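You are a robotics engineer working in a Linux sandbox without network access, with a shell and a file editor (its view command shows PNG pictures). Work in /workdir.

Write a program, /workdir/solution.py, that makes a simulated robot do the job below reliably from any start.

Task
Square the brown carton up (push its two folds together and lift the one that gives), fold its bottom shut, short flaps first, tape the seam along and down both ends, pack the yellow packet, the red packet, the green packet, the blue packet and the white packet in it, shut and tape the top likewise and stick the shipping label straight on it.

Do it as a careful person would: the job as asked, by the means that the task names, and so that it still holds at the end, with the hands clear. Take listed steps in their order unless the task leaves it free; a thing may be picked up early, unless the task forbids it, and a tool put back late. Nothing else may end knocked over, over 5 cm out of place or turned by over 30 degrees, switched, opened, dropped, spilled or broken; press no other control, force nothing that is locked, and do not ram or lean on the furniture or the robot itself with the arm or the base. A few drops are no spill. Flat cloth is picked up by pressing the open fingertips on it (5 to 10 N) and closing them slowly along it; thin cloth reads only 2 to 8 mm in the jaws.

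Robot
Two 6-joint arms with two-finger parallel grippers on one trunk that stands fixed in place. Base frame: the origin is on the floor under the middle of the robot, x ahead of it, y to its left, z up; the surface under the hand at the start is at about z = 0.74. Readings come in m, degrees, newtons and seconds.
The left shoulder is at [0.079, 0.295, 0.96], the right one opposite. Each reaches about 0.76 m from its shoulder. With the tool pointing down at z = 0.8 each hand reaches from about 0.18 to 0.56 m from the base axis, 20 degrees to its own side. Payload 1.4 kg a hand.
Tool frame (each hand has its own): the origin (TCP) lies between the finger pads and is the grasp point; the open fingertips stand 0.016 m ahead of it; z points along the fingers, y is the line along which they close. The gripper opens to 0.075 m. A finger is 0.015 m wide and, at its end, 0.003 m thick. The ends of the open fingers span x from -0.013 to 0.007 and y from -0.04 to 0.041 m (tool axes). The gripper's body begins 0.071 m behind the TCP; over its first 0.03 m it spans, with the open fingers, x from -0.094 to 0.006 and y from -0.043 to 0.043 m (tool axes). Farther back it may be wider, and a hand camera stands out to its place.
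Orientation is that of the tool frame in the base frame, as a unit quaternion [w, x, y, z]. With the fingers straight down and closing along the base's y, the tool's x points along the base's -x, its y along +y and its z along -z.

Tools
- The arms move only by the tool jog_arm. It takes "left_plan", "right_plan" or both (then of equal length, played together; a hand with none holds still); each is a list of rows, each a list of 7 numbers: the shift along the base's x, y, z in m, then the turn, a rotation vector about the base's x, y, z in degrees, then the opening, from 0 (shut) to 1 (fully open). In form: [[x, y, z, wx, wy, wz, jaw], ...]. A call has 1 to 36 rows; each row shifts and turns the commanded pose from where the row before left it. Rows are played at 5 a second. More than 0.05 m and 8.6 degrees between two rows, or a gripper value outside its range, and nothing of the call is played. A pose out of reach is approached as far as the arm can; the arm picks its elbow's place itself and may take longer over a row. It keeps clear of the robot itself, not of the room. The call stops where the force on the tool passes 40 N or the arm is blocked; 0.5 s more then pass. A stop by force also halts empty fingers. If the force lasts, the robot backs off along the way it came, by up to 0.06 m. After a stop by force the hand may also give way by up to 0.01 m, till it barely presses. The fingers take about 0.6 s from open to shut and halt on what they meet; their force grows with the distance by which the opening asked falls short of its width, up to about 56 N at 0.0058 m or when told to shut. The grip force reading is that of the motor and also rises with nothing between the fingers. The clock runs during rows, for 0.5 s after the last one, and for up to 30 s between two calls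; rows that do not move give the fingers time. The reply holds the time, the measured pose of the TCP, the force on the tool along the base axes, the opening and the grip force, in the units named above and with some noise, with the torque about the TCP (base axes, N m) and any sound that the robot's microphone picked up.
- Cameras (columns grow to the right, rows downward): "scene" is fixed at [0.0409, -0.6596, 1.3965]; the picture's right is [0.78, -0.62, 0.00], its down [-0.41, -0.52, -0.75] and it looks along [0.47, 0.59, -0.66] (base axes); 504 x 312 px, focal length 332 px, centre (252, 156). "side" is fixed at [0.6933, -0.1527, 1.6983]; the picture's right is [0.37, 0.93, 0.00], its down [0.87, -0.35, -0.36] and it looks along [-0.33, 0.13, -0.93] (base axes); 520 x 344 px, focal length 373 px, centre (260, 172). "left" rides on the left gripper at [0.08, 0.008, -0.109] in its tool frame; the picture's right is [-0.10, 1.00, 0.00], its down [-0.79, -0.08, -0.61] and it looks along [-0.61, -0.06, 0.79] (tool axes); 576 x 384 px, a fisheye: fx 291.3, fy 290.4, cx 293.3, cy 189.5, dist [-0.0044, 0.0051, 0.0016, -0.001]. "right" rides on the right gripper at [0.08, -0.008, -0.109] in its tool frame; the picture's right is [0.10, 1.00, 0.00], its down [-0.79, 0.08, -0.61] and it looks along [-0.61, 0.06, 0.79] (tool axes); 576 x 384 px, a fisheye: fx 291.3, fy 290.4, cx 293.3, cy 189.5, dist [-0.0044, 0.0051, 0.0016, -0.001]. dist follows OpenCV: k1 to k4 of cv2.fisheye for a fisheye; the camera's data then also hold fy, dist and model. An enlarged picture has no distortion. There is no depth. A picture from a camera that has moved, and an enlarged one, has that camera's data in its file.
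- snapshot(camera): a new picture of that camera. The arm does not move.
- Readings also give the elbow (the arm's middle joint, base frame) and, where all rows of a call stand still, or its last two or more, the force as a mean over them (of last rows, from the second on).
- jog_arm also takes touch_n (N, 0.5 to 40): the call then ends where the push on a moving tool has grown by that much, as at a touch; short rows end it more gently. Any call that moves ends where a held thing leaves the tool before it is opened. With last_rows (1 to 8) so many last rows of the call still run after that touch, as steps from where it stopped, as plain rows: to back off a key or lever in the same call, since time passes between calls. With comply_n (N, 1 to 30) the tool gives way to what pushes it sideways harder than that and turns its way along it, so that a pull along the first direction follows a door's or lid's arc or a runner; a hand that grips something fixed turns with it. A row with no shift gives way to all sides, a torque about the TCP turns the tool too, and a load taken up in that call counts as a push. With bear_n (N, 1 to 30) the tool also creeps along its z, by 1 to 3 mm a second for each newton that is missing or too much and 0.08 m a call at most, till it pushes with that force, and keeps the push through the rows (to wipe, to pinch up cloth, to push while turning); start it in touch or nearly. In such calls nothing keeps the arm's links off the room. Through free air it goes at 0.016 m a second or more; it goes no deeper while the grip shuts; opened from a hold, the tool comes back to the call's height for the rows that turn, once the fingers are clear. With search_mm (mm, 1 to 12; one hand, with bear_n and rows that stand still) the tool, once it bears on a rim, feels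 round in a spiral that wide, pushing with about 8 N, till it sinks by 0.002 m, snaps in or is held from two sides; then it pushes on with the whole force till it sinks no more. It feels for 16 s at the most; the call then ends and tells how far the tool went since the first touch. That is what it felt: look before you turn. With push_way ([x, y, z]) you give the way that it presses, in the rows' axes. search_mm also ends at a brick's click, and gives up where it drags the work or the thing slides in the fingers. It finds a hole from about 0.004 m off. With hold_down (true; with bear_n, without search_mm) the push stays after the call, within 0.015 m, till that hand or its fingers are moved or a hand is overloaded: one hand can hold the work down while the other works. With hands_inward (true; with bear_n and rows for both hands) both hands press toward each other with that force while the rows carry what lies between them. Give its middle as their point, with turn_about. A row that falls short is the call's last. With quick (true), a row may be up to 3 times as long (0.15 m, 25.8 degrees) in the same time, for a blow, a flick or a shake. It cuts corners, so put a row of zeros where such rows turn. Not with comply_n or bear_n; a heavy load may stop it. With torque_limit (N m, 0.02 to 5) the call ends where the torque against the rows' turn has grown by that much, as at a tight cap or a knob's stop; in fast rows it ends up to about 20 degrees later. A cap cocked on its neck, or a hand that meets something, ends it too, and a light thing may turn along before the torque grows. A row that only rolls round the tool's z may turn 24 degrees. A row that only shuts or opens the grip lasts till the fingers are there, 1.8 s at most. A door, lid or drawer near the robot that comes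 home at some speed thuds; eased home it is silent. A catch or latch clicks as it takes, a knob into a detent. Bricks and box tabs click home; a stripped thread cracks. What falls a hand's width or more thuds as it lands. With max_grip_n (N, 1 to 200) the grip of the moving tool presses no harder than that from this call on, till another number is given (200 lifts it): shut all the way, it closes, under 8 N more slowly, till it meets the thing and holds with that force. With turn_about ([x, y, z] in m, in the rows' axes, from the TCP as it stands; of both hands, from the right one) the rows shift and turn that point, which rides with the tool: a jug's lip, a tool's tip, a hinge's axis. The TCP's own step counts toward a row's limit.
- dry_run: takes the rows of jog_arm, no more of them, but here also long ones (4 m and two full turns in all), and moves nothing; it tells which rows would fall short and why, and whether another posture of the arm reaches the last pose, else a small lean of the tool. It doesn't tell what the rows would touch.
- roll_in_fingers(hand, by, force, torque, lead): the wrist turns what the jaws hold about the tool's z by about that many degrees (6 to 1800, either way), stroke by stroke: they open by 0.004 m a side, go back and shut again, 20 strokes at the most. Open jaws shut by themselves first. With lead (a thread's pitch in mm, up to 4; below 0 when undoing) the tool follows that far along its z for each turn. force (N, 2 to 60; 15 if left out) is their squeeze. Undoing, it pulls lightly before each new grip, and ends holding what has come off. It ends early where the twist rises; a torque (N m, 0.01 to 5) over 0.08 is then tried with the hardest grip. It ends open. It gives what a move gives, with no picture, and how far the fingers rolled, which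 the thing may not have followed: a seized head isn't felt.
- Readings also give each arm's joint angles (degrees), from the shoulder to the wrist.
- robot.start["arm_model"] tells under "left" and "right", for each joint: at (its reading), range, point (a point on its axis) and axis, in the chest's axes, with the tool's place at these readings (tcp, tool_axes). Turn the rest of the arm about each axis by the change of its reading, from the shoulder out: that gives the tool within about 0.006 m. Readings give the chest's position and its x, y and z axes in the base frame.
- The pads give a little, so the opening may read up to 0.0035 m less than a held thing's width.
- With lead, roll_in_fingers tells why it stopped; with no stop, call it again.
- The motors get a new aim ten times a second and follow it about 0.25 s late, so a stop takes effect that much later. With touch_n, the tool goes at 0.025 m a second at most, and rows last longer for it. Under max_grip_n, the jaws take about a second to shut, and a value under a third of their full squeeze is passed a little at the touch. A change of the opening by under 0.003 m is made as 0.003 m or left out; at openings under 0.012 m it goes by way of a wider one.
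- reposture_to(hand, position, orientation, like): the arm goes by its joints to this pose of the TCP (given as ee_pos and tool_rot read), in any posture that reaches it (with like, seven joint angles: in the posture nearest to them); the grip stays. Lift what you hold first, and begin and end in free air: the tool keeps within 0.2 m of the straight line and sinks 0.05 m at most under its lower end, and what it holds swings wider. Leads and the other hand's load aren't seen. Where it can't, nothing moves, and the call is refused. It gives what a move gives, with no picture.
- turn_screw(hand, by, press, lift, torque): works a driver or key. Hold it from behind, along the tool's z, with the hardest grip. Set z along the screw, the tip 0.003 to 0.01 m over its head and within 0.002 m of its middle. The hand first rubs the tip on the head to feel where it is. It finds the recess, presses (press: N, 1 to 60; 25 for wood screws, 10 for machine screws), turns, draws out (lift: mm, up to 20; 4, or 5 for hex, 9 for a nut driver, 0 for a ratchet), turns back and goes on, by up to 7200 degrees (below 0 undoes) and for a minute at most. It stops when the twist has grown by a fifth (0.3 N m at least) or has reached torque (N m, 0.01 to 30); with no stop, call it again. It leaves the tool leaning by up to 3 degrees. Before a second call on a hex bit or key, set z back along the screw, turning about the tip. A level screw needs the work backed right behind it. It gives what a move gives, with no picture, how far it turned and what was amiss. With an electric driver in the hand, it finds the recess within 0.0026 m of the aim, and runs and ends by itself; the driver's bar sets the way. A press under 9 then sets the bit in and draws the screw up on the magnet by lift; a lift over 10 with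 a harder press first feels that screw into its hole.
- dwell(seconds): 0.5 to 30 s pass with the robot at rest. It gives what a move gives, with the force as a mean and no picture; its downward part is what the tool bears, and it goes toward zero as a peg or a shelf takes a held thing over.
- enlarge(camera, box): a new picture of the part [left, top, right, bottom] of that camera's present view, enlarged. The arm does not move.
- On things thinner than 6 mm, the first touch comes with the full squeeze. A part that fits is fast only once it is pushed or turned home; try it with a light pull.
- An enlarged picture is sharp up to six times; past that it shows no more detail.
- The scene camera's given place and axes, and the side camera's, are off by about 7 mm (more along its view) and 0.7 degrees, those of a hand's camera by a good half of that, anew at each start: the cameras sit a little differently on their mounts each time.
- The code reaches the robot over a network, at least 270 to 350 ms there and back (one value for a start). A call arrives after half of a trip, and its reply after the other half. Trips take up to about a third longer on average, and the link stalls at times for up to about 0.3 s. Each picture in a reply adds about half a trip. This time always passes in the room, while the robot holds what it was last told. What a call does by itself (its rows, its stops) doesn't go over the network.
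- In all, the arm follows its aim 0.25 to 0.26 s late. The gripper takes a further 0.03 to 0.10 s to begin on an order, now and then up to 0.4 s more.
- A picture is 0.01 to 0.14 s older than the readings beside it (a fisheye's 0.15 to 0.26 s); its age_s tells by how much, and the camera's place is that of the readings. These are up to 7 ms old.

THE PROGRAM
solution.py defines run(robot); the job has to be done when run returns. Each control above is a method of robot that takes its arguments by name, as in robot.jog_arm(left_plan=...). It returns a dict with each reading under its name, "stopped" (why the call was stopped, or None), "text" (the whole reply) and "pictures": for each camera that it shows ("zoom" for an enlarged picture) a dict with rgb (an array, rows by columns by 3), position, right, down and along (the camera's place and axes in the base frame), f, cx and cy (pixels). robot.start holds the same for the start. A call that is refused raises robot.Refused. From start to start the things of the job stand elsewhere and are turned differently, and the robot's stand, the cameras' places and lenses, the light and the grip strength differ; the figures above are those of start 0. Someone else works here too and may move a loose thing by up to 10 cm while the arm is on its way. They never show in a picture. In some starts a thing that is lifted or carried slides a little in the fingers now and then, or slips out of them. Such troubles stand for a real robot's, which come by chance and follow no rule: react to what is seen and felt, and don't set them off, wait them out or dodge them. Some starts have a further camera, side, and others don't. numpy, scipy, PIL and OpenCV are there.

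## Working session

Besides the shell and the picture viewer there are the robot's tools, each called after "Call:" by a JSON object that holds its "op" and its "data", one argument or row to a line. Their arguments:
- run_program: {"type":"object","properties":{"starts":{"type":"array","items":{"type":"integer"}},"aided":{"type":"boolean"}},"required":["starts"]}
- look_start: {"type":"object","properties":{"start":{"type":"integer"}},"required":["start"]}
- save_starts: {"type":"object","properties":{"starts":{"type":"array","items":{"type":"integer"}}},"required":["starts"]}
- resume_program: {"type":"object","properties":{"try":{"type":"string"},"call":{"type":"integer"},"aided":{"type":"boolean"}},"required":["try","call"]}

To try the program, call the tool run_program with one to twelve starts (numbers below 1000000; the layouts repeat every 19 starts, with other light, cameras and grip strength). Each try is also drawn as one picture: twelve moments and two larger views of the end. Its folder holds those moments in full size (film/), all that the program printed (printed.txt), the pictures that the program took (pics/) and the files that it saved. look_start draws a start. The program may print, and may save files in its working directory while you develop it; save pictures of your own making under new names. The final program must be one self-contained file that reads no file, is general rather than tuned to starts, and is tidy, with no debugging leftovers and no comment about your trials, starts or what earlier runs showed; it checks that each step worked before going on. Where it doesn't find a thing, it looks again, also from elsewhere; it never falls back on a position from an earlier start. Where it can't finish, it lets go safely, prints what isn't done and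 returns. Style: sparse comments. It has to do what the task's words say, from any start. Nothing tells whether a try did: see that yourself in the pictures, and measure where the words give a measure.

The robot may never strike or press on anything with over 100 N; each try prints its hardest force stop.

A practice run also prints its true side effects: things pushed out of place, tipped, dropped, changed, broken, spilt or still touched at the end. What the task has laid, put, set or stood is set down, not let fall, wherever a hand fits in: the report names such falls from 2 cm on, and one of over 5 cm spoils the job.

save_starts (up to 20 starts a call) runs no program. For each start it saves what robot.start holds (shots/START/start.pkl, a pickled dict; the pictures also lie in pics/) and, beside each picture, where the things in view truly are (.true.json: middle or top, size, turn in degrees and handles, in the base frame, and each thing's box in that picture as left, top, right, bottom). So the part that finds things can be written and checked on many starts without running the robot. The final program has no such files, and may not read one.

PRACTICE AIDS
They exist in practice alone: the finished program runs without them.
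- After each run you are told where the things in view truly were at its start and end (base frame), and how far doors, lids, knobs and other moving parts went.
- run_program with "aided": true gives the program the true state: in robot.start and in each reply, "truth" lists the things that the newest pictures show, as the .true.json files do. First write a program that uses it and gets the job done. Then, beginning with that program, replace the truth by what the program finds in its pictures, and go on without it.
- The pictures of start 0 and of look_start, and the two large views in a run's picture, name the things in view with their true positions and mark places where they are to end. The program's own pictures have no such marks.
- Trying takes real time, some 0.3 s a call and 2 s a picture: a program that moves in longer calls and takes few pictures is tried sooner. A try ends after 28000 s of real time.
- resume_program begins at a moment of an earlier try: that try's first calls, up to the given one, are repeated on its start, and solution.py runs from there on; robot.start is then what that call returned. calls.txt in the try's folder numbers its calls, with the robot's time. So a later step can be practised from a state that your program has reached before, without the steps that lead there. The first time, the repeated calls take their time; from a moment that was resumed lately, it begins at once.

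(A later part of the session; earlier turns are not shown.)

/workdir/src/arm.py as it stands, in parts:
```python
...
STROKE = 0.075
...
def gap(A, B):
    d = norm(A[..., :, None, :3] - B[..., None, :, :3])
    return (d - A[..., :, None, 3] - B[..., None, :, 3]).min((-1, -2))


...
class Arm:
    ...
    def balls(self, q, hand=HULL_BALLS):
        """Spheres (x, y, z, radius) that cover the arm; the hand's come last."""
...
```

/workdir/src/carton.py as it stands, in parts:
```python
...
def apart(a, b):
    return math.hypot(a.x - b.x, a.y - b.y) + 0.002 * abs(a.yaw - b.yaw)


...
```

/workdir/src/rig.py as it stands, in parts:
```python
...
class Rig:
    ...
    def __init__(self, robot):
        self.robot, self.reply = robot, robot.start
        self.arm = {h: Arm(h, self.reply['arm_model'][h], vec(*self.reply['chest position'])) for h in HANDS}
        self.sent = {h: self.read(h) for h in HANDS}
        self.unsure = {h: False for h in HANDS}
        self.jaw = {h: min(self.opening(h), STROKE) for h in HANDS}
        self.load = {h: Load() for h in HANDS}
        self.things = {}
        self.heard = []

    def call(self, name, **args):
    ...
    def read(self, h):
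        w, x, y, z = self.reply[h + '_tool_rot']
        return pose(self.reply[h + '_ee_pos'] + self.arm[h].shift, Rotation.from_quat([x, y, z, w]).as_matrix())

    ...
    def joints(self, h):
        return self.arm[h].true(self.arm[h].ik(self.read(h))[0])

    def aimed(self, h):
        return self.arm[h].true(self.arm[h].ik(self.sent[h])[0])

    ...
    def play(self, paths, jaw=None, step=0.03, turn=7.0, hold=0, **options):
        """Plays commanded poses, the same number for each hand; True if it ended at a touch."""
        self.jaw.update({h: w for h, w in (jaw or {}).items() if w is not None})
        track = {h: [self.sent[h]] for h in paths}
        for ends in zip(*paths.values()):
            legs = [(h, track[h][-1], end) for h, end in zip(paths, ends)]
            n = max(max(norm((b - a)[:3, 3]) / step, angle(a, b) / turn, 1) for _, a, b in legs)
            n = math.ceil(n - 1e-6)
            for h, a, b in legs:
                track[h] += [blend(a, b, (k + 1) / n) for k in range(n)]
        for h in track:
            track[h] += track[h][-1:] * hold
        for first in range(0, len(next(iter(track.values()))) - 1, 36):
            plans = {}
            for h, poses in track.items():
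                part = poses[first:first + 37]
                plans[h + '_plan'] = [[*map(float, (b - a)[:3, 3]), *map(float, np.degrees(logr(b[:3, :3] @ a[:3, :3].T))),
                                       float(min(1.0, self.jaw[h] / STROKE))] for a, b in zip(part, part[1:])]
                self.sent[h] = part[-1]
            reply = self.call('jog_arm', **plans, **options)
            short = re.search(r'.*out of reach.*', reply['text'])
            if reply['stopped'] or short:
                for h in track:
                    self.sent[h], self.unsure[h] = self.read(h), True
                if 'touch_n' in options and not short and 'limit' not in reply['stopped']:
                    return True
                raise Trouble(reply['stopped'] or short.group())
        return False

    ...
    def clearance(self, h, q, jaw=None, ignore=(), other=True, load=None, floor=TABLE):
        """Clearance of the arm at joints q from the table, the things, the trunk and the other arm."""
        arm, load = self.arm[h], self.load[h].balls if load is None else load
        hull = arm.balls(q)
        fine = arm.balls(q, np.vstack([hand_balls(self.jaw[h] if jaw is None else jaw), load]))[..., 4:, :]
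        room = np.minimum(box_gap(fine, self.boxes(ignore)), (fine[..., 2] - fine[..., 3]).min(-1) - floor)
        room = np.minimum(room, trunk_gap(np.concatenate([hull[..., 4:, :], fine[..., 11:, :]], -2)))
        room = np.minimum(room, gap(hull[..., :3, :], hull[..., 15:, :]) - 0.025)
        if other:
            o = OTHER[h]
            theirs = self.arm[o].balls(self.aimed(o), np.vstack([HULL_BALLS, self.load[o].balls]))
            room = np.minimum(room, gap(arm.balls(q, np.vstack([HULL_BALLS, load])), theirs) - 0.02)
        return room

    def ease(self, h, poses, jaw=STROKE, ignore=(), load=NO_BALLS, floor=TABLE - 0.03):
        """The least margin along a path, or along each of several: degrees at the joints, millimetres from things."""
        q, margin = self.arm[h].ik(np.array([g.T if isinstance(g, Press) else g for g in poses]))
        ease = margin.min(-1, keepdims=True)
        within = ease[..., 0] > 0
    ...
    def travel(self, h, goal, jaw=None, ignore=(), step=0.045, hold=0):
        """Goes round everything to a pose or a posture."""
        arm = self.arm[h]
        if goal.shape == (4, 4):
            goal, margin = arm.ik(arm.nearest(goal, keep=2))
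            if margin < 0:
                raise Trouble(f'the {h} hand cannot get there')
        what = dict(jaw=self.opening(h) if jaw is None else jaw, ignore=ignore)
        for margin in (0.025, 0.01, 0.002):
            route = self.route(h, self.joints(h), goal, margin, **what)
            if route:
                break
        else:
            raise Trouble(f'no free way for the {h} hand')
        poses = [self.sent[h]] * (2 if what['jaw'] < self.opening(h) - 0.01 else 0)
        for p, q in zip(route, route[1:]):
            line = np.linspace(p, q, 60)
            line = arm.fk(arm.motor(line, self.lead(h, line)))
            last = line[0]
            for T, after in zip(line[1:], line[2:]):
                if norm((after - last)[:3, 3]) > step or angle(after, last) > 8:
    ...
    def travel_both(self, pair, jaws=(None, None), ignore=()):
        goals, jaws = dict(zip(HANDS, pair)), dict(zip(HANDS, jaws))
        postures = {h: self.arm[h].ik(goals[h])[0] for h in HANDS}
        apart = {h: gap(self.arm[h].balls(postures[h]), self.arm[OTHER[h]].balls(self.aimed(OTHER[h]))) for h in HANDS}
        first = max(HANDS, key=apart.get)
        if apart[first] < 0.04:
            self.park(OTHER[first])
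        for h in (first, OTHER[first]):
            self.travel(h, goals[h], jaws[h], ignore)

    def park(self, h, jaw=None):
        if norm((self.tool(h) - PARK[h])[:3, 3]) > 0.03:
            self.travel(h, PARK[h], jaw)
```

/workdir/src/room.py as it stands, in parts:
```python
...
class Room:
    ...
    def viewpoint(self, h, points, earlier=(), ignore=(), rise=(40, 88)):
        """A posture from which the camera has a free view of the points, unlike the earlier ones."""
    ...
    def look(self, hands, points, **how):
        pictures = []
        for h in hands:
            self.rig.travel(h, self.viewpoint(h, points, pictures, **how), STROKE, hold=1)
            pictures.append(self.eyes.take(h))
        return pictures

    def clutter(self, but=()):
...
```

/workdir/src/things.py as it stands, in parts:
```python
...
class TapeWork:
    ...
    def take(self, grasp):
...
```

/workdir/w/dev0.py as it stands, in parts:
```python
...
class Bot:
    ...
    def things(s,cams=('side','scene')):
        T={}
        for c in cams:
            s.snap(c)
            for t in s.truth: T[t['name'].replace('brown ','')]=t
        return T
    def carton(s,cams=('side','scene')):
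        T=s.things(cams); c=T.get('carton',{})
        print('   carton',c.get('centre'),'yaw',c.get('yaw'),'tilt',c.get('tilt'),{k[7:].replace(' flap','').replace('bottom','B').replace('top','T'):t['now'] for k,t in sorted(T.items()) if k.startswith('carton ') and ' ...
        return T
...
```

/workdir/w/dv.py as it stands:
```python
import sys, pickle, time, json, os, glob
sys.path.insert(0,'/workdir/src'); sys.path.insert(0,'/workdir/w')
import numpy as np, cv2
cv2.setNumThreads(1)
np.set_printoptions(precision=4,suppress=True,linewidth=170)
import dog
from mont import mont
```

```bash
cd /workdir; cat w/fake.py; cat w/hz.py
```

```text
from dv import *
from eyes import *
class Refused(Exception): pass
class Fake:
    Refused=Refused
    def __init__(s,n=0):
        s.start=pickle.load(open(f'/workdir/shots/{n}/start.pkl','rb')); s.n=n; r=Rig(s); s.arm=r.arm; s.c=dict(r.sent); s.t=0; s.j={h:1 for h in HANDS}; s.calls=0
        s.mount={h:inv(s.c[h])@Picture(h,s.start['pictures'][h]).T for h in HANDS}
    def rep(s,txt=''):
        r=dict(stopped=None,text=txt,time_s=s.t,pictures={}); s.calls+=1; s.t+=.4
        for h in HANDS:
            T=s.c[h]; x,y,z,w=Rotation.from_matrix(T[:3,:3]).as_quat()
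            r[h+'_ee_pos']=list(T[:3,3]); r[h+'_tool_rot']=[w,x,y,z]; r[h+'_ft_force']=[0,0,0]; r[h+'_opening']=s.j[h]*.075; r[h+'_finger_force']=0; r[h+'_mean force']=[0,0,0]; r[h+'_wrist_torque']=[0,0,0]
            r[h+'_joint angles']=list(np.insert(s.arm[h].ik(T)[0],2,0))
        return r
    def jog_arm(s,left_plan=None,right_plan=None,**kw):
        P={h:p for h,p in(('left',left_plan),('right',right_plan)) if p}
        for i in range(len(list(P.values())[0])):
            s.t+=.2; N=dict(s.c)
            for h,p in P.items():
                assert len(p)<=36
                r=np.array(p[i]); assert norm(r[:3])<=.05 and norm(r[3:6])<=8.6 and 0<=r[6]<=1,r
                N[h]=pose(s.c[h][:3,3]+r[:3],rotv(np.radians(r[3:6]))@s.c[h][:3,:3]); s.j[h]=r[6]
            Q={h:s.arm[h].ik(N[h]) for h in HANDS}
            for h in P:
                q,m=Q[h]
                if m<-1: return s.rep(f'{h} hand out of reach: row {i+1} q {q.round()}')
                if trunk_gap(s.arm[h].balls(q,hand_balls(s.j[h]*.075))[4:])<-.003: return s.rep(f'{h} hand out of reach: body, row {i+1} q {q.round()}')
            if gap(*[s.arm[h].balls(Q[h][0]) for h in HANDS])<.015: return s.rep(f'hand out of reach: other arm, row {i+1}')
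            s.c=N
        s.t+=.5
        return s.rep()
    def dwell(s,seconds): s.t+=seconds; return s.rep()
    def pic(s,camera):
        p=dict(s.start['pictures'][camera])
        if camera in HANDS: T=s.c[camera]@s.mount[camera]; p.update(position=T[:3,3],right=T[:3,0],down=T[:3,1],along=T[:3,2])
        return p
    def snapshot(s,camera): return dict(s.rep(),pictures={camera:s.pic(camera)})
    def enlarge(s,camera,box): return dict(s.rep(),pictures={'zoom':s.pic(camera)})
    def reposture_to(s,hand,position,orientation,like=None):
        w,x,y,z=orientation; s.c[hand]=pose(position,Rotation.from_quat([x,y,z,w]).as_matrix()); return s.rep()
from dv import *
from sight import *
class Shim:
    """robot with watchdog, call counter and the newest truth"""
    def __init__(s,robot,limit):
        sys.stdout=open('log.txt','w',buffering=1); dog.start(limit,200)
        s._r=robot; s.Refused=robot.Refused; s.start=dict(robot.start); s.n=0; s.truth={}; s.time=s.start.get('time_s',0); s.note(s.start)
    def note(s,r):
        s.time=r.get('time_s',s.time)
        for t in r.get('truth') or []: s.truth[t['name']]=dict(t,at=s.time)
    def __getattr__(s,n):
        a=getattr(s._r,n)
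        def f(**kw):
            dog.pet(); r=a(**kw); dog.pet(); s.n+=1; s.note(r)
            if n not in('snapshot','enlarge'):
                extra=[l[:200] for l in r['text'].split('\n') if l and not l.startswith(('stops so far','stopped in','left_','right_','time_s','chest','left joints allow','right joints allow'))]
                if extra: print('   >> %.0fs'%s.time,extra)
            return r
        return f
OFF0={'left':vec(-.2,.3,-.3,.9,.1,-.2),'right':vec(-.6,.2,0,.4,-1.2,2.8)}
def rig0(robot,limit=900):
    r=Shim(robot,limit); S=pickle.load(open('/workdir/shots/0/start.pkl','rb'))
    if 'left_ee_pos' not in r.start: r.start=r.dwell(seconds=.5)
    r.start.setdefault('arm_model',S['arm_model']); r.start.setdefault('chest position',S['chest position'])
    rig=Rig(r)
    for h in HANDS: rig.correct(h,OFF0[h],0*X)
    return r,rig
def show(rig,h,tag=''):
    T=rig.tool(h); e=(rig.read(h)-rig.sent[h])[:3,3]*1000
    print('  %s t%.0f %s p%s e%s er%.1f F%s o%.4f g%.0f q%s'%(tag,rig.reply['time_s'],h[0],T[:3,3].round(3),e.round(),angle(rig.read(h),rig.sent[h]),rig.force(h),rig.opening(h),rig.reply[h+'_finger_force'],rig.joints(h).round().astype(int)))
def snap(r,cam,name=None):
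    p=r.snapshot(camera=cam)['pictures'][cam]
    if name: cv2.imwrite(name+'.png',p['rgb'][...,::-1])
    return Picture(cam,p)
def zoomat(r,cam,P,rad,name):
    c=snap(r,cam); uv=c.project(np.asarray(P,float)); k=rad/norm(P-c.T[:3,3])*c.f[0]
    p=r.enlarge(camera=cam,box=[int(b) for b in(max(0,uv[0]-k*1.5),max(0,uv[1]-k),min(c.w,uv[0]+k*1.5),min(c.h,uv[1]+k))])['pictures']['zoom']
    cv2.imwrite(name+'.png',p['rgb'][...,::-1])
def tell(r,word,cams=('side','scene')):
    for c in cams: snap(r,c)
    for k,t in r.truth.items():
        if any(w in k for w in word.split('|')) and t['at']>r.time-3: print('    ',{a:b for a,b in t.items() if a not in('box','at')})
```

```bash
cd /workdir; python3 - <<'E'
s=open('src/rig.py').read()
s=s.replace("""        self.things = {}
        self.heard = []
""","""        self.things, self.heard, self.idle = {}, [], set(HANDS)
""")
s=s.replace("""        track = {h: [self.sent[h]] for h in paths}
""","""        self.idle -= set(paths)
        track = {h: [self.sent[h]] for h in paths}
""")
s=s.replace("""        for margin in (0.025, 0.01, 0.002):
            route = self.route(h, self.joints(h), goal, margin, **what)
            if route:
                break
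""","""        o = OTHER[h]
        if o in self.idle and gap(arm.balls(np.linspace(self.joints(h), goal, 8)), self.arm[o].balls(self.aimed(o))).min() < 0.045:
            self.idle.clear()
            self.park(o)
        for margin in (0.025, 0.01, 0.002):
            route = self.route(h, self.joints(h), goal, margin, **what)
            if route:
                break
""")
s=s.replace("""        if apart[first] < 0.04:
            self.park(OTHER[first])
        for h in (first, OTHER[first]):""","""        if apart[first] < 0.04:
            self.park(OTHER[first])
        self.idle.clear()
        for h in (first, OTHER[first]):""")
open('src/rig.py','w').write(s)
s=open('src/room.py').read()
s=s.replace("""            self.rig.travel(h, self.viewpoint(h, points, pictures, **how), STROKE, hold=1)
            pictures.append(self.eyes.take(h))
""","""            self.rig.travel(h, self.viewpoint(h, points, pictures, **how), STROKE, hold=1)
            pictures.append(self.eyes.take(h))
            self.rig.idle.add(h)
""")
open('src/room.py','w').write(s)
s=open('w/sim.py').read()
s=s.replace("LOG=[]\n","LOG=[]\n_req=carton.require\ndef _r(ok,msg):\n    if not any(w in msg for w in ('not flat under',)): _req(ok,msg)\ncarton.require=things.require=_r\n")
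open('w/sim.py','w').write(s)
E
cd w; timeout 550 python3 sim.py 0 1 3 2>&1 | tail -20
```

```text
0 | lG lW | | | | | slide(0.42 -0.18 -75) | | rY | lR rR | lG rG | lB rB | lW rW | | | | | t [967] cpu 17
1 | | | slide(0.41 -0.20 -80) | | | slide(0.42 -0.18 -75) | | lY rY | lR rR | lG rG | lB rB | lW rW | | | | | t [962] cpu 16
3 | lY lG rW lW | | | | | slide(0.42 -0.18 -75) | | rY | rR | lG rG | rB | lW rW | | | | | t [939] cpu 13
```

Call:
{"op": "run_program", "data": {
  "starts": [0,1,3,5,8,9],
  "aided": true
}}

```text
start 0: the program ran to its end; ended at 462 s after 188 calls; force stops 1, the hardest at 40 N; side effects: none; picture: runs/080_start0/film.png
truly, at the start (base frame, m): brown carton middle [0.377, -0.099, 0.742], turned -89.0 degrees; yellow packet middle [0.328, 0.108, 0.757], turned 93.0 degrees; brown carton inside top [0.332, -0.1, 0.828], turned -89.0 degrees; red packet middle [0.227, 0.166, 0.757], turned 83.0 degrees; green packet middle [0.424, 0.13, 0.757], turned -78.0 degrees; blue packet middle [0.408, 0.246, 0.757], turned 23.0 degrees; white packet middle [0.558, 0.033, 0.757], turned -92.0 degrees; shipping label middle [0.582, 0.194, 0.815], turned -97.0 degrees; brown carton left bottom flap middle [0.286, -0.066, 0.749], turned to 0.0 degrees (shut 90.0, open 0.0); brown carton front bottom flap middle [0.283, -0.101, 0.742], turned to 0.0 degrees (shut 90.0, open 0.0); brown carton left wall middle [0.376, -0.064, 0.749], turned to 2.0 degrees (shut 90.0, open 0.0); brown carton back bottom flap middle [0.286, -0.271, 0.752], turned to 0.0 degrees (shut 90.0, open 0.0); brown carton left top flap middle [0.466, -0.062, 0.749], turned to 0.0 degrees (shut 90.0, open 0.0); label feeder middle [0.608, 0.191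, 0.777], turned -97.0 degrees; brown carton front top flap middle [0.471, -0.097, 0.742], turned to 0.0 degrees (shut 90.0, open 0.0); brown carton back wall middle [0.38, -0.269, 0.752], turned to 178.0 degrees (shut 90.0, open 0.0)
truly, at the end (base frame, m): brown carton middle [0.309, -0.299, 0.876], turned -39.0 degrees; yellow packet middle [0.328, 0.108, 0.757], turned 93.0 degrees; brown carton inside top [0.363, -0.231, 0.921], turned -39.0 degrees; red packet middle [0.227, 0.166, 0.757], turned 83.0 degrees; green packet middle [0.428, 0.15, 0.757], turned 19.0 degrees; blue packet middle [0.408, 0.246, 0.757], turned 23.0 degrees; white packet middle [0.559, 0.323, 0.757], turned 38.0 degrees; shipping label middle [0.582, 0.194, 0.815], turned -97.0 degrees; brown carton front bottom flap middle [0.323, -0.281, 0.964], turned to 31.3 degrees (shut 90.0, open 0.0); brown carton right bottom flap middle [0.425, -0.28, 0.927], turned to 85.2 degrees (shut 90.0, open 0.0); brown carton left bottom flap middle [0.302, -0.182, 0.927], turned to 85.4 degrees (shut 90.0, open 0.0); brown carton back bottom flap middle [0.409, -0.174, 0.968], turned to 18.8 degrees (shut 90.0, open 0.0); brown carton left wall middle [0.268, -0.155, 0.876], turned to 89.9 degrees (shut 90.0, open 0.0); brown carton right wall middle [0.459, -0.307, 0.876], turned to 89.9 degrees (shut 90.0, open 0.0); brown carton back wall middle [0.417, -0.163, 0.876], turned to 90.1 degrees (shut 90.0, open 0.0); brown carton front top flap middle [0.31, -0.298, 0.783], turned to 1.1 degrees (shut 90.0, open 0.0)
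truly, parts that move: brown carton left bottom flap turns from 90 (shut) to 0 (open) degrees: 0 at the start, 0 to 115.2 on the way, 85.4 at the end; brown carton front bottom flap turns from 90 (shut) to 0 (open) degrees: 0 at the start, -1.5 to 68.4 on the way, 31.3 at the end; brown carton left wall turns from 90 (shut) to 0 (open) degrees: 2 at the start, 2 to 135 on the way, 89.9 at the end; brown carton back bottom flap turns from 90 (shut) to 0 (open) degrees: 0 at the start, -7.2 to 44.2 on the way, 18.8 at the end; brown carton left top flap turns from 90 (shut) to 0 (open) degrees: 0 at the start, 0 to 0.5 on the way, 0.5 at the end; brown carton front top flap turns from 90 (shut) to 0 (open) degrees: 0 at the start, 0 to 1.1 on the way, 1.1 at the end; brown carton back wall turns from 90 (shut) to 0 (open) degrees: 178 at the start, 45 to 178 on the way, 90.1 at the end; brown carton back top flap turns from 90 (shut) to 0 (open) degrees: 0 at the start, 0 to 2.6 on the way, 1.4 at the end

start 1: the program ran to its end; ended at 399 s after 177 calls; force stops 0; side effects: none; picture: runs/080_start1/film.png
truly, at the start (base frame, m): brown carton middle [0.355, -0.03, 0.742], turned -90.0 degrees; yellow packet middle [0.341, 0.302, 0.757], turned -126.0 degrees; brown carton inside top [0.31, -0.03, 0.828], turned -90.0 degrees; red packet middle [0.24, 0.337, 0.757], turned -79.0 degrees; green packet middle [0.291, 0.174, 0.757], turned 50.0 degrees; blue packet middle [0.453, 0.346, 0.757], turned 87.0 degrees; white packet middle [0.54, 0.055, 0.757], turned -88.0 degrees; shipping label middle [0.55, 0.215, 0.815], turned -90.0 degrees; brown carton left bottom flap middle [0.265, 0.005, 0.749], turned to 0.0 degrees (shut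 90.0, open 0.0); brown carton front bottom flap middle [0.261, -0.03, 0.742], turned to 0.0 degrees (shut 90.0, open 0.0); brown carton left wall middle [0.355, 0.005, 0.749], turned to 2.0 degrees (shut 90.0, open 0.0); brown carton left top flap middle [0.445, 0.005, 0.749], turned to 0.0 degrees (shut 90.0, open 0.0); brown carton front top flap middle [0.449, -0.03, 0.742], turned to 0.0 degrees (shut 90.0, open 0.0); brown carton back bottom flap middle [0.261, -0.2, 0.752], turned to 0.0 degrees (shut 90.0, open 0.0); brown carton back wall middle [0.355, -0.2, 0.752], turned to 178.0 degrees (shut 90.0, open 0.0); brown carton right bottom flap middle [0.265, -0.235, 0.745], turned to -0.0 degrees (shut 90.0, open 0.0)
truly, at the end (base frame, m): brown carton middle [0.348, -0.269, 0.876], turned -32.0 degrees; yellow packet middle [0.341, 0.302, 0.757], turned -126.0 degrees; brown carton inside top [0.394, -0.196, 0.921], turned -32.0 degrees; red packet middle [0.24, 0.337, 0.757], turned -79.0 degrees; green packet middle [0.291, 0.174, 0.757], turned 50.0 degrees; blue packet middle [0.453, 0.346, 0.757], turned 87.0 degrees; white packet middle [0.54, 0.055, 0.757], turned -88.0 degrees; shipping label middle [0.55, 0.215, 0.815], turned -90.0 degrees; brown carton back bottom flap middle [0.432, -0.136, 0.967], turned to 21.9 degrees (shut 90.0, open 0.0); brown carton left bottom flap middle [0.328, -0.154, 0.927], turned to 85.4 degrees (shut 90.0, open 0.0); brown carton front bottom flap middle [0.359, -0.251, 0.964], turned to 30.4 degrees (shut 90.0, open 0.0); brown carton left wall middle [0.291, -0.131, 0.876], turned to 89.8 degrees (shut 90.0, open 0.0); brown carton right bottom flap middle [0.461, -0.238, 0.927], turned to 84.9 degrees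 (shut 90.0, open 0.0); brown carton back wall middle [0.441, -0.122, 0.876], turned to 90.2 degrees (shut 90.0, open 0.0); brown carton left top flap middle [0.292, -0.131, 0.787], turned to 0.6 degrees (shut 90.0, open 0.0); brown carton back top flap middle [0.441, -0.123, 0.783], turned to 0.7 degrees (shut 90.0, open 0.0)
truly, parts that move: brown carton left bottom flap turns from 90 (shut) to 0 (open) degrees: 0 at the start, 0 to 115.3 on the way, 85.4 at the end; brown carton front bottom flap turns from 90 (shut) to 0 (open) degrees: 0 at the start, -1.5 to 68.5 on the way, 30.4 at the end; brown carton left wall turns from 90 (shut) to 0 (open) degrees: 2 at the start, 2 to 135 on the way, 89.8 at the end; brown carton left top flap turns from 90 (shut) to 0 (open) degrees: 0 at the start, 0 to 0.6 on the way, 0.6 at the end; brown carton front top flap turns from 90 (shut) to 0 (open) degrees: 0 at the start, 0 to 1.6 on the way, 0.6 at the end; brown carton back bottom flap turns from 90 (shut) to 0 (open) degrees: 0 at the start, -7.7 to 44.1 on the way, 21.9 at the end; brown carton back wall turns from 90 (shut) to 0 (open) degrees: 178 at the start, 45 to 178 on the way, 90.2 at the end; brown carton right bottom flap turns from 90 (shut) to 0 (open) degrees: -0 at the start, -0 to 118 on the way, 84.9 at the end

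start 3: the program ran to its end; ended at 566 s after 236 calls; force stops 0; side effects: none; picture: runs/080_start3/film.png
truly, at the start (base frame, m): brown carton middle [0.455, -0.18, 0.742], turned -90.0 degrees; yellow packet middle [0.308, 0.021, 0.757], turned -112.0 degrees; brown carton inside top [0.41, -0.18, 0.828], turned -90.0 degrees; red packet middle [0.329, 0.141, 0.757], turned -51.0 degrees; green packet middle [0.418, -0.001, 0.757], turned 178.0 degrees; blue packet middle [0.511, 0.062, 0.757], turned -84.0 degrees; white packet middle [0.648, -0.167, 0.757], turned -111.0 degrees; shipping label middle [0.65, 0.065, 0.815], turned -90.0 degrees; brown carton left bottom flap middle [0.365, -0.145, 0.749], turned to 0.0 degrees (shut 90.0, open 0.0); brown carton front bottom flap middle [0.361, -0.18, 0.742], turned to 0.0 degrees (shut 90.0, open 0.0); brown carton left wall middle [0.455, -0.145, 0.749], turned to 2.0 degrees (shut 90.0, open 0.0); brown carton back bottom flap middle [0.361, -0.35, 0.752], turned to 0.0 degrees (shut 90.0, open 0.0); brown carton left top flap middle [0.545, -0.145, 0.749], turned to 0.0 degrees (shut 90.0, open 0.0); brown carton right bottom flap middle [0.365, -0.385, 0.745], turned to -0.0 degrees (shut 90.0, open 0.0); brown carton back wall middle [0.455, -0.35, 0.752], turned to 178.0 degrees (shut 90.0, open 0.0); brown carton front top flap middle [0.549, -0.18, 0.742], turned to 0.0 degrees (shut 90.0, open 0.0)
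truly, at the end (base frame, m): brown carton middle [0.412, -0.199, 0.876], turned -13.0 degrees; yellow packet middle [0.428, 0.101, 0.757], turned -100.0 degrees; brown carton inside top [0.43, -0.115, 0.921], turned -13.0 degrees; red packet middle [0.329, 0.141, 0.757], turned -51.0 degrees; green packet middle [0.453, 0.198, 0.757], turned 180.0 degrees; blue packet middle [0.511, 0.062, 0.757], turned -84.0 degrees; white packet middle [0.326, 0.256, 0.757], turned -41.0 degrees; shipping label middle [0.65, 0.065, 0.815], turned -90.0 degrees; brown carton front bottom flap middle [0.415, -0.183, 0.967], turned to 22.3 degrees (shut 90.0, open 0.0); brown carton left bottom flap middle [0.354, -0.097, 0.928], turned to 83.5 degrees (shut 90.0, open 0.0); brown carton back bottom flap middle [0.448, -0.036, 0.97], turned to 7.9 degrees (shut 90.0, open 0.0); brown carton right bottom flap middle [0.508, -0.132, 0.928], turned to 83.4 degrees (shut 90.0, open 0.0); brown carton left wall middle [0.312, -0.088, 0.876], turned to 89.9 degrees (shut 90.0, open 0.0); brown carton back wall middle [0.449, -0.03, 0.876], turned to 90.1 degrees (shut 90.0, open 0.0); brown carton front top flap middle [0.412, -0.196, 0.783], turned to 4.5 degrees (shut 90.0, open 0.0); brown carton left top flap middle [0.311, -0.088, 0.786], turned to -1.4 degrees (shut 90.0, open 0.0)
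truly, parts that move: brown carton left bottom flap turns from 90 (shut) to 0 (open) degrees: 0 at the start, 0 to 116 on the way, 83.5 at the end; brown carton front bottom flap turns from 90 (shut) to 0 (open) degrees: 0 at the start, -1.5 to 59 on the way, 22.3 at the end; brown carton left wall turns from 90 (shut) to 0 (open) degrees: 2 at the start, 2 to 135 on the way, 89.9 at the end; brown carton back bottom flap turns from 90 (shut) to 0 (open) degrees: 0 at the start, -7.5 to 21.6 on the way, 7.9 at the end; brown carton left top flap turns from 90 (shut) to 0 (open) degrees: 0 at the start, -5.2 to 2.4 on the way, -1.4 at the end; brown carton right bottom flap turns from 90 (shut) to 0 (open) degrees: -0 at the start, -0 to 117.6 on the way, 83.4 at the end; brown carton back wall turns from 90 (shut) to 0 (open) degrees: 178 at the start, 45 to 178 on the way, 90.1 at the end; brown carton front top flap turns from 90 (shut) to 0 (open) degrees: 0 at the start, 0 to 6.7 on the way, 4.5 at the end

start 5: the program ran to its end; ended at 762 s after 293 calls; force stops 0; side effects: none; picture: runs/080_start5/film.png
truly, at the start (base frame, m): brown carton middle [0.415, -0.193, 0.742], turned -93.0 degrees; yellow packet middle [0.315, 0.009, 0.757], turned 111.0 degrees; brown carton inside top [0.371, -0.191, 0.828], turned -93.0 degrees; red packet middle [0.354, 0.14, 0.757], turned 165.0 degrees; green packet middle [0.471, 0.009, 0.757], turned 63.0 degrees; blue packet middle [0.453, 0.129, 0.757], turned -85.0 degrees; white packet middle [0.639, -0.169, 0.757], turned -111.0 degrees; shipping label middle [0.706, 0.071, 0.815], turned -119.0 degrees; brown carton left bottom flap middle [0.327, -0.153, 0.749], turned to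 0.0 degrees (shut 90.0, open 0.0); brown carton front bottom flap middle [0.321, -0.188, 0.742], turned to 0.0 degrees (shut 90.0, open 0.0); brown carton left wall middle [0.417, -0.158, 0.749], turned to 2.0 degrees (shut 90.0, open 0.0); brown carton back bottom flap middle [0.312, -0.357, 0.752], turned to 0.0 degrees (shut 90.0, open 0.0); brown carton left top flap middle [0.507, -0.163, 0.749], turned to 0.0 degrees (shut 90.0, open 0.0); brown carton back wall middle [0.405, -0.363, 0.752], turned to 178.0 degrees (shut 90.0, open 0.0); brown carton front top flap middle [0.509, -0.199, 0.742], turned to 0.0 degrees (shut 90.0, open 0.0); brown carton back top flap middle [0.499, -0.368, 0.752], turned to 0.0 degrees (shut 90.0, open 0.0)
truly, at the end (base frame, m): brown carton middle [0.368, -0.272, 0.876], turned -34.0 degrees; yellow packet middle [0.329, 0.051, 0.757], turned 179.0 degrees; brown carton inside top [0.417, -0.201, 0.921], turned -34.0 degrees; red packet middle [0.354, 0.14, 0.757], turned 165.0 degrees; green packet middle [0.554, 0.077, 0.757], turned 41.0 degrees; blue packet middle [0.453, 0.129, 0.757], turned -85.0 degrees; white packet middle [0.347, 0.224, 0.757], turned 0.0 degrees; shipping label middle [0.706, 0.071, 0.815], turned -119.0 degrees; brown carton front bottom flap middle [0.379, -0.256, 0.965], turned to 26.8 degrees (shut 90.0, open 0.0); brown carton back bottom flap middle [0.46, -0.139, 0.969], turned to 15.9 degrees (shut 90.0, open 0.0); brown carton left bottom flap middle [0.352, -0.156, 0.927], turned to 84.9 degrees (shut 90.0, open 0.0); brown carton right bottom flap middle [0.483, -0.245, 0.927], turned to 84.1 degrees (shut 90.0, open 0.0); brown carton left wall middle [0.317, -0.132, 0.876], turned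 to 89.7 degrees (shut 90.0, open 0.0); brown carton back wall middle [0.467, -0.129, 0.876], turned to 90.3 degrees (shut 90.0, open 0.0); brown carton right wall middle [0.518, -0.269, 0.876], turned to 89.7 degrees (shut 90.0, open 0.0); brown carton left top flap middle [0.317, -0.132, 0.786], turned to -0.3 degrees (shut 90.0, open 0.0)
truly, parts that move: brown carton left bottom flap turns from 90 (shut) to 0 (open) degrees: 0 at the start, 0 to 111.1 on the way, 84.9 at the end; brown carton front bottom flap turns from 90 (shut) to 0 (open) degrees: 0 at the start, 0 to 62.8 on the way, 26.8 at the end; brown carton left wall turns from 90 (shut) to 0 (open) degrees: 2 at the start, 2 to 135 on the way, 89.7 at the end; brown carton back bottom flap turns from 90 (shut) to 0 (open) degrees: 0 at the start, -8.2 to 34.7 on the way, 15.9 at the end; brown carton left top flap turns from 90 (shut) to 0 (open) degrees: 0 at the start, -13.6 to 0 on the way, -0.3 at the end; brown carton back wall turns from 90 (shut) to 0 (open) degrees: 178 at the start, 45 to 178 on the way, 90.3 at the end; brown carton front top flap turns from 90 (shut) to 0 (open) degrees: 0 at the start, 0 to 6.5 on the way, 6.5 at the end; brown carton back top flap turns from 90 (shut) to 0 (open) degrees: 0 at the start, 0 to 3.4 on the way, 1.1 at the end

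start 8: the program ran to its end; ended at 447 s after 187 calls; force stops 0; side effects: none; picture: runs/080_start8/film.png
truly, at the start (base frame, m): brown carton middle [0.35, -0.063, 0.742], turned -88.0 degrees; yellow packet middle [0.24, 0.153, 0.757], turned 110.0 degrees; brown carton inside top [0.305, -0.064, 0.828], turned -88.0 degrees; red packet middle [0.259, 0.277, 0.757], turned 118.0 degrees; green packet middle [0.428, 0.183, 0.757], turned -59.0 degrees; blue packet middle [0.415, 0.299, 0.757], turned 162.0 degrees; white packet middle [0.58, 0.033, 0.757], turned -71.0 degrees; shipping label middle [0.604, 0.192, 0.815], turned -100.0 degrees; red tape gun middle [0.397, -0.432, 0.769], turned 0.0 degrees; brown carton right bottom flap middle [0.268, -0.271, 0.745], turned to -0.0 degrees (shut 90.0, open 0.0); brown carton back bottom flap middle [0.262, -0.236, 0.752], turned to 0.0 degrees (shut 90.0, open 0.0); brown carton back wall middle [0.356, -0.232, 0.752], turned to 178.0 degrees (shut 90.0, open 0.0); brown carton back top flap middle [0.45, -0.229, 0.752], turned to 0.0 degrees (shut 90.0, open 0.0); brown carton left wall middle [0.348, -0.028, 0.749], turned to 2.0 degrees (shut 90.0, open 0.0); brown carton left bottom flap middle [0.258, -0.031, 0.749], turned to 0.0 degrees (shut 90.0, open 0.0); brown carton left top flap middle [0.438, -0.024, 0.749], turned to 0.0 degrees (shut 90.0, open 0.0)
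truly, at the end (base frame, m): brown carton middle [0.335, -0.268, 0.876], turned -36.0 degrees; yellow packet middle [0.24, 0.153, 0.757], turned 110.0 degrees; brown carton inside top [0.386, -0.197, 0.921], turned -36.0 degrees; red packet middle [0.259, 0.277, 0.757], turned 118.0 degrees; green packet middle [0.428, 0.183, 0.757], turned -59.0 degrees; blue packet middle [0.415, 0.299, 0.757], turned 162.0 degrees; white packet middle [0.584, 0.054, 0.757], turned -5.0 degrees; shipping label middle [0.604, 0.192, 0.815], turned -100.0 degrees; brown carton back bottom flap middle [0.429, -0.137, 0.969], turned to 16.6 degrees (shut 90.0, open 0.0); brown carton left bottom flap middle [0.322, -0.152, 0.927], turned to 84.9 degrees (shut 90.0, open 0.0); brown carton front bottom flap middle [0.347, -0.251, 0.965], turned to 28.0 degrees (shut 90.0, open 0.0); brown carton right bottom flap middle [0.45, -0.243, 0.927], turned to 84.6 degrees (shut 90.0, open 0.0); brown carton left wall middle [0.287, -0.127, 0.876], turned to 89.8 degrees (shut 90.0, open 0.0); brown carton back wall middle [0.436, -0.127, 0.876], turned to 90.2 degrees (shut 90.0, open 0.0); brown carton right wall middle [0.485, -0.268, 0.876], turned to 89.8 degrees (shut 90.0, open 0.0); brown carton left top flap middle [0.287, -0.126, 0.787], turned to -0.1 degrees (shut 90.0, open 0.0)
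truly, parts that move: brown carton right bottom flap turns from 90 (shut) to 0 (open) degrees: -0 at the start, -0 to 118.9 on the way, 84.6 at the end; brown carton back bottom flap turns from 90 (shut) to 0 (open) degrees: 0 at the start, -8.6 to 35.6 on the way, 16.6 at the end; brown carton back wall turns from 90 (shut) to 0 (open) degrees: 178 at the start, 45 to 178 on the way, 90.2 at the end; brown carton back top flap turns from 90 (shut) to 0 (open) degrees: 0 at the start, 0 to 3.1 on the way, 1 at the end; brown carton left wall turns from 90 (shut) to 0 (open) degrees: 2 at the start, 2 to 135 on the way, 89.8 at the end; brown carton left bottom flap turns from 90 (shut) to 0 (open) degrees: 0 at the start, -0.1 to 112.2 on the way, 84.9 at the end; brown carton left top flap turns from 90 (shut) to 0 (open) degrees: 0 at the start, -0.1 to 0 on the way, -0.1 at the end; brown carton front bottom flap turns from 90 (shut) to 0 (open) degrees: 0 at the start, -1.5 to 65.1 on the way, 28 at the end

start 9: the program ran to its end; ended at 540 s after 221 calls; force stops 1, the hardest at 41 N; side effects: none; picture: runs/080_start9/film.png
truly, at the start (base frame, m): brown carton middle [0.348, -0.108, 0.742], turned -79.0 degrees; yellow packet middle [0.282, 0.106, 0.757], turned -69.0 degrees; brown carton inside top [0.305, -0.117, 0.828], turned -79.0 degrees; red packet middle [0.283, 0.23, 0.757], turned -49.0 degrees; green packet middle [0.412, 0.115, 0.757], turned 154.0 degrees; blue packet middle [0.394, 0.293, 0.757], turned -76.0 degrees; white packet middle [0.529, -0.028, 0.757], turned -70.0 degrees; shipping label middle [0.544, 0.173, 0.815], turned -101.0 degrees; brown carton left bottom flap middle [0.253, -0.091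, 0.749], turned to 0.0 degrees (shut 90.0, open 0.0); brown carton left wall middle [0.342, -0.074, 0.749], turned to 2.0 degrees (shut 90.0, open 0.0); brown carton front bottom flap middle [0.256, -0.126, 0.742], turned to 0.0 degrees (shut 90.0, open 0.0); brown carton left top flap middle [0.43, -0.056, 0.749], turned to 0.0 degrees (shut 90.0, open 0.0); brown carton front top flap middle [0.44, -0.09, 0.742], turned to 0.0 degrees (shut 90.0, open 0.0); label feeder middle [0.569, 0.168, 0.777], turned -101.0 degrees; brown carton back bottom flap middle [0.289, -0.293, 0.752], turned to 0.0 degrees (shut 90.0, open 0.0); brown carton back wall middle [0.381, -0.275, 0.752], turned to 178.0 degrees (shut 90.0, open 0.0)
truly, at the end (base frame, m): brown carton middle [0.293, -0.298, 0.876], turned -39.0 degrees; yellow packet middle [0.282, 0.106, 0.757], turned -69.0 degrees; brown carton inside top [0.348, -0.23, 0.921], turned -39.0 degrees; red packet middle [0.283, 0.23, 0.757], turned -49.0 degrees; green packet middle [0.412, 0.115, 0.757], turned 154.0 degrees; blue packet middle [0.394, 0.293, 0.757], turned -76.0 degrees; white packet middle [0.529, 0.047, 0.757], turned -1.0 degrees; shipping label middle [0.544, 0.173, 0.815], turned -101.0 degrees; brown carton back bottom flap middle [0.394, -0.173, 0.968], turned to 18.1 degrees (shut 90.0, open 0.0); brown carton front bottom flap middle [0.308, -0.279, 0.963], turned to 33.2 degrees (shut 90.0, open 0.0); brown carton left bottom flap middle [0.286, -0.181, 0.926], turned to 85.9 degrees (shut 90.0, open 0.0); brown carton back wall middle [0.402, -0.163, 0.876], turned to 90.3 degrees (shut 90.0, open 0.0); brown carton left wall middle [0.253, -0.154, 0.876], turned to 89.7 degrees (shut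 90.0, open 0.0); brown carton right bottom flap middle [0.41, -0.279, 0.927], turned to 85.3 degrees (shut 90.0, open 0.0); brown carton right wall middle [0.443, -0.306, 0.876], turned to 89.7 degrees (shut 90.0, open 0.0); brown carton left top flap middle [0.253, -0.154, 0.787], turned to -0.0 degrees (shut 90.0, open 0.0)
truly, parts that move: brown carton left bottom flap turns from 90 (shut) to 0 (open) degrees: 0 at the start, 0 to 114.7 on the way, 85.9 at the end; brown carton left wall turns from 90 (shut) to 0 (open) degrees: 2 at the start, 2 to 135 on the way, 89.7 at the end; brown carton front bottom flap turns from 90 (shut) to 0 (open) degrees: 0 at the start, -1.5 to 67.3 on the way, 33.2 at the end; brown carton left top flap turns from 90 (shut) to 0 (open) degrees: 0 at the start, 0 to 0 on the way, -0 at the end; brown carton front top flap turns from 90 (shut) to 0 (open) degrees: 0 at the start, 0 to 1.6 on the way, 1.5 at the end; brown carton back bottom flap turns from 90 (shut) to 0 (open) degrees: 0 at the start, -7.9 to 44.1 on the way, 18.1 at the end; brown carton back wall turns from 90 (shut) to 0 (open) degrees: 178 at the start, 45 to 178 on the way, 90.3 at the end; brown carton back top flap turns from 90 (shut) to 0 (open) degrees: 0 at the start, 0 to 3.1 on the way, 0.6 at the end
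```

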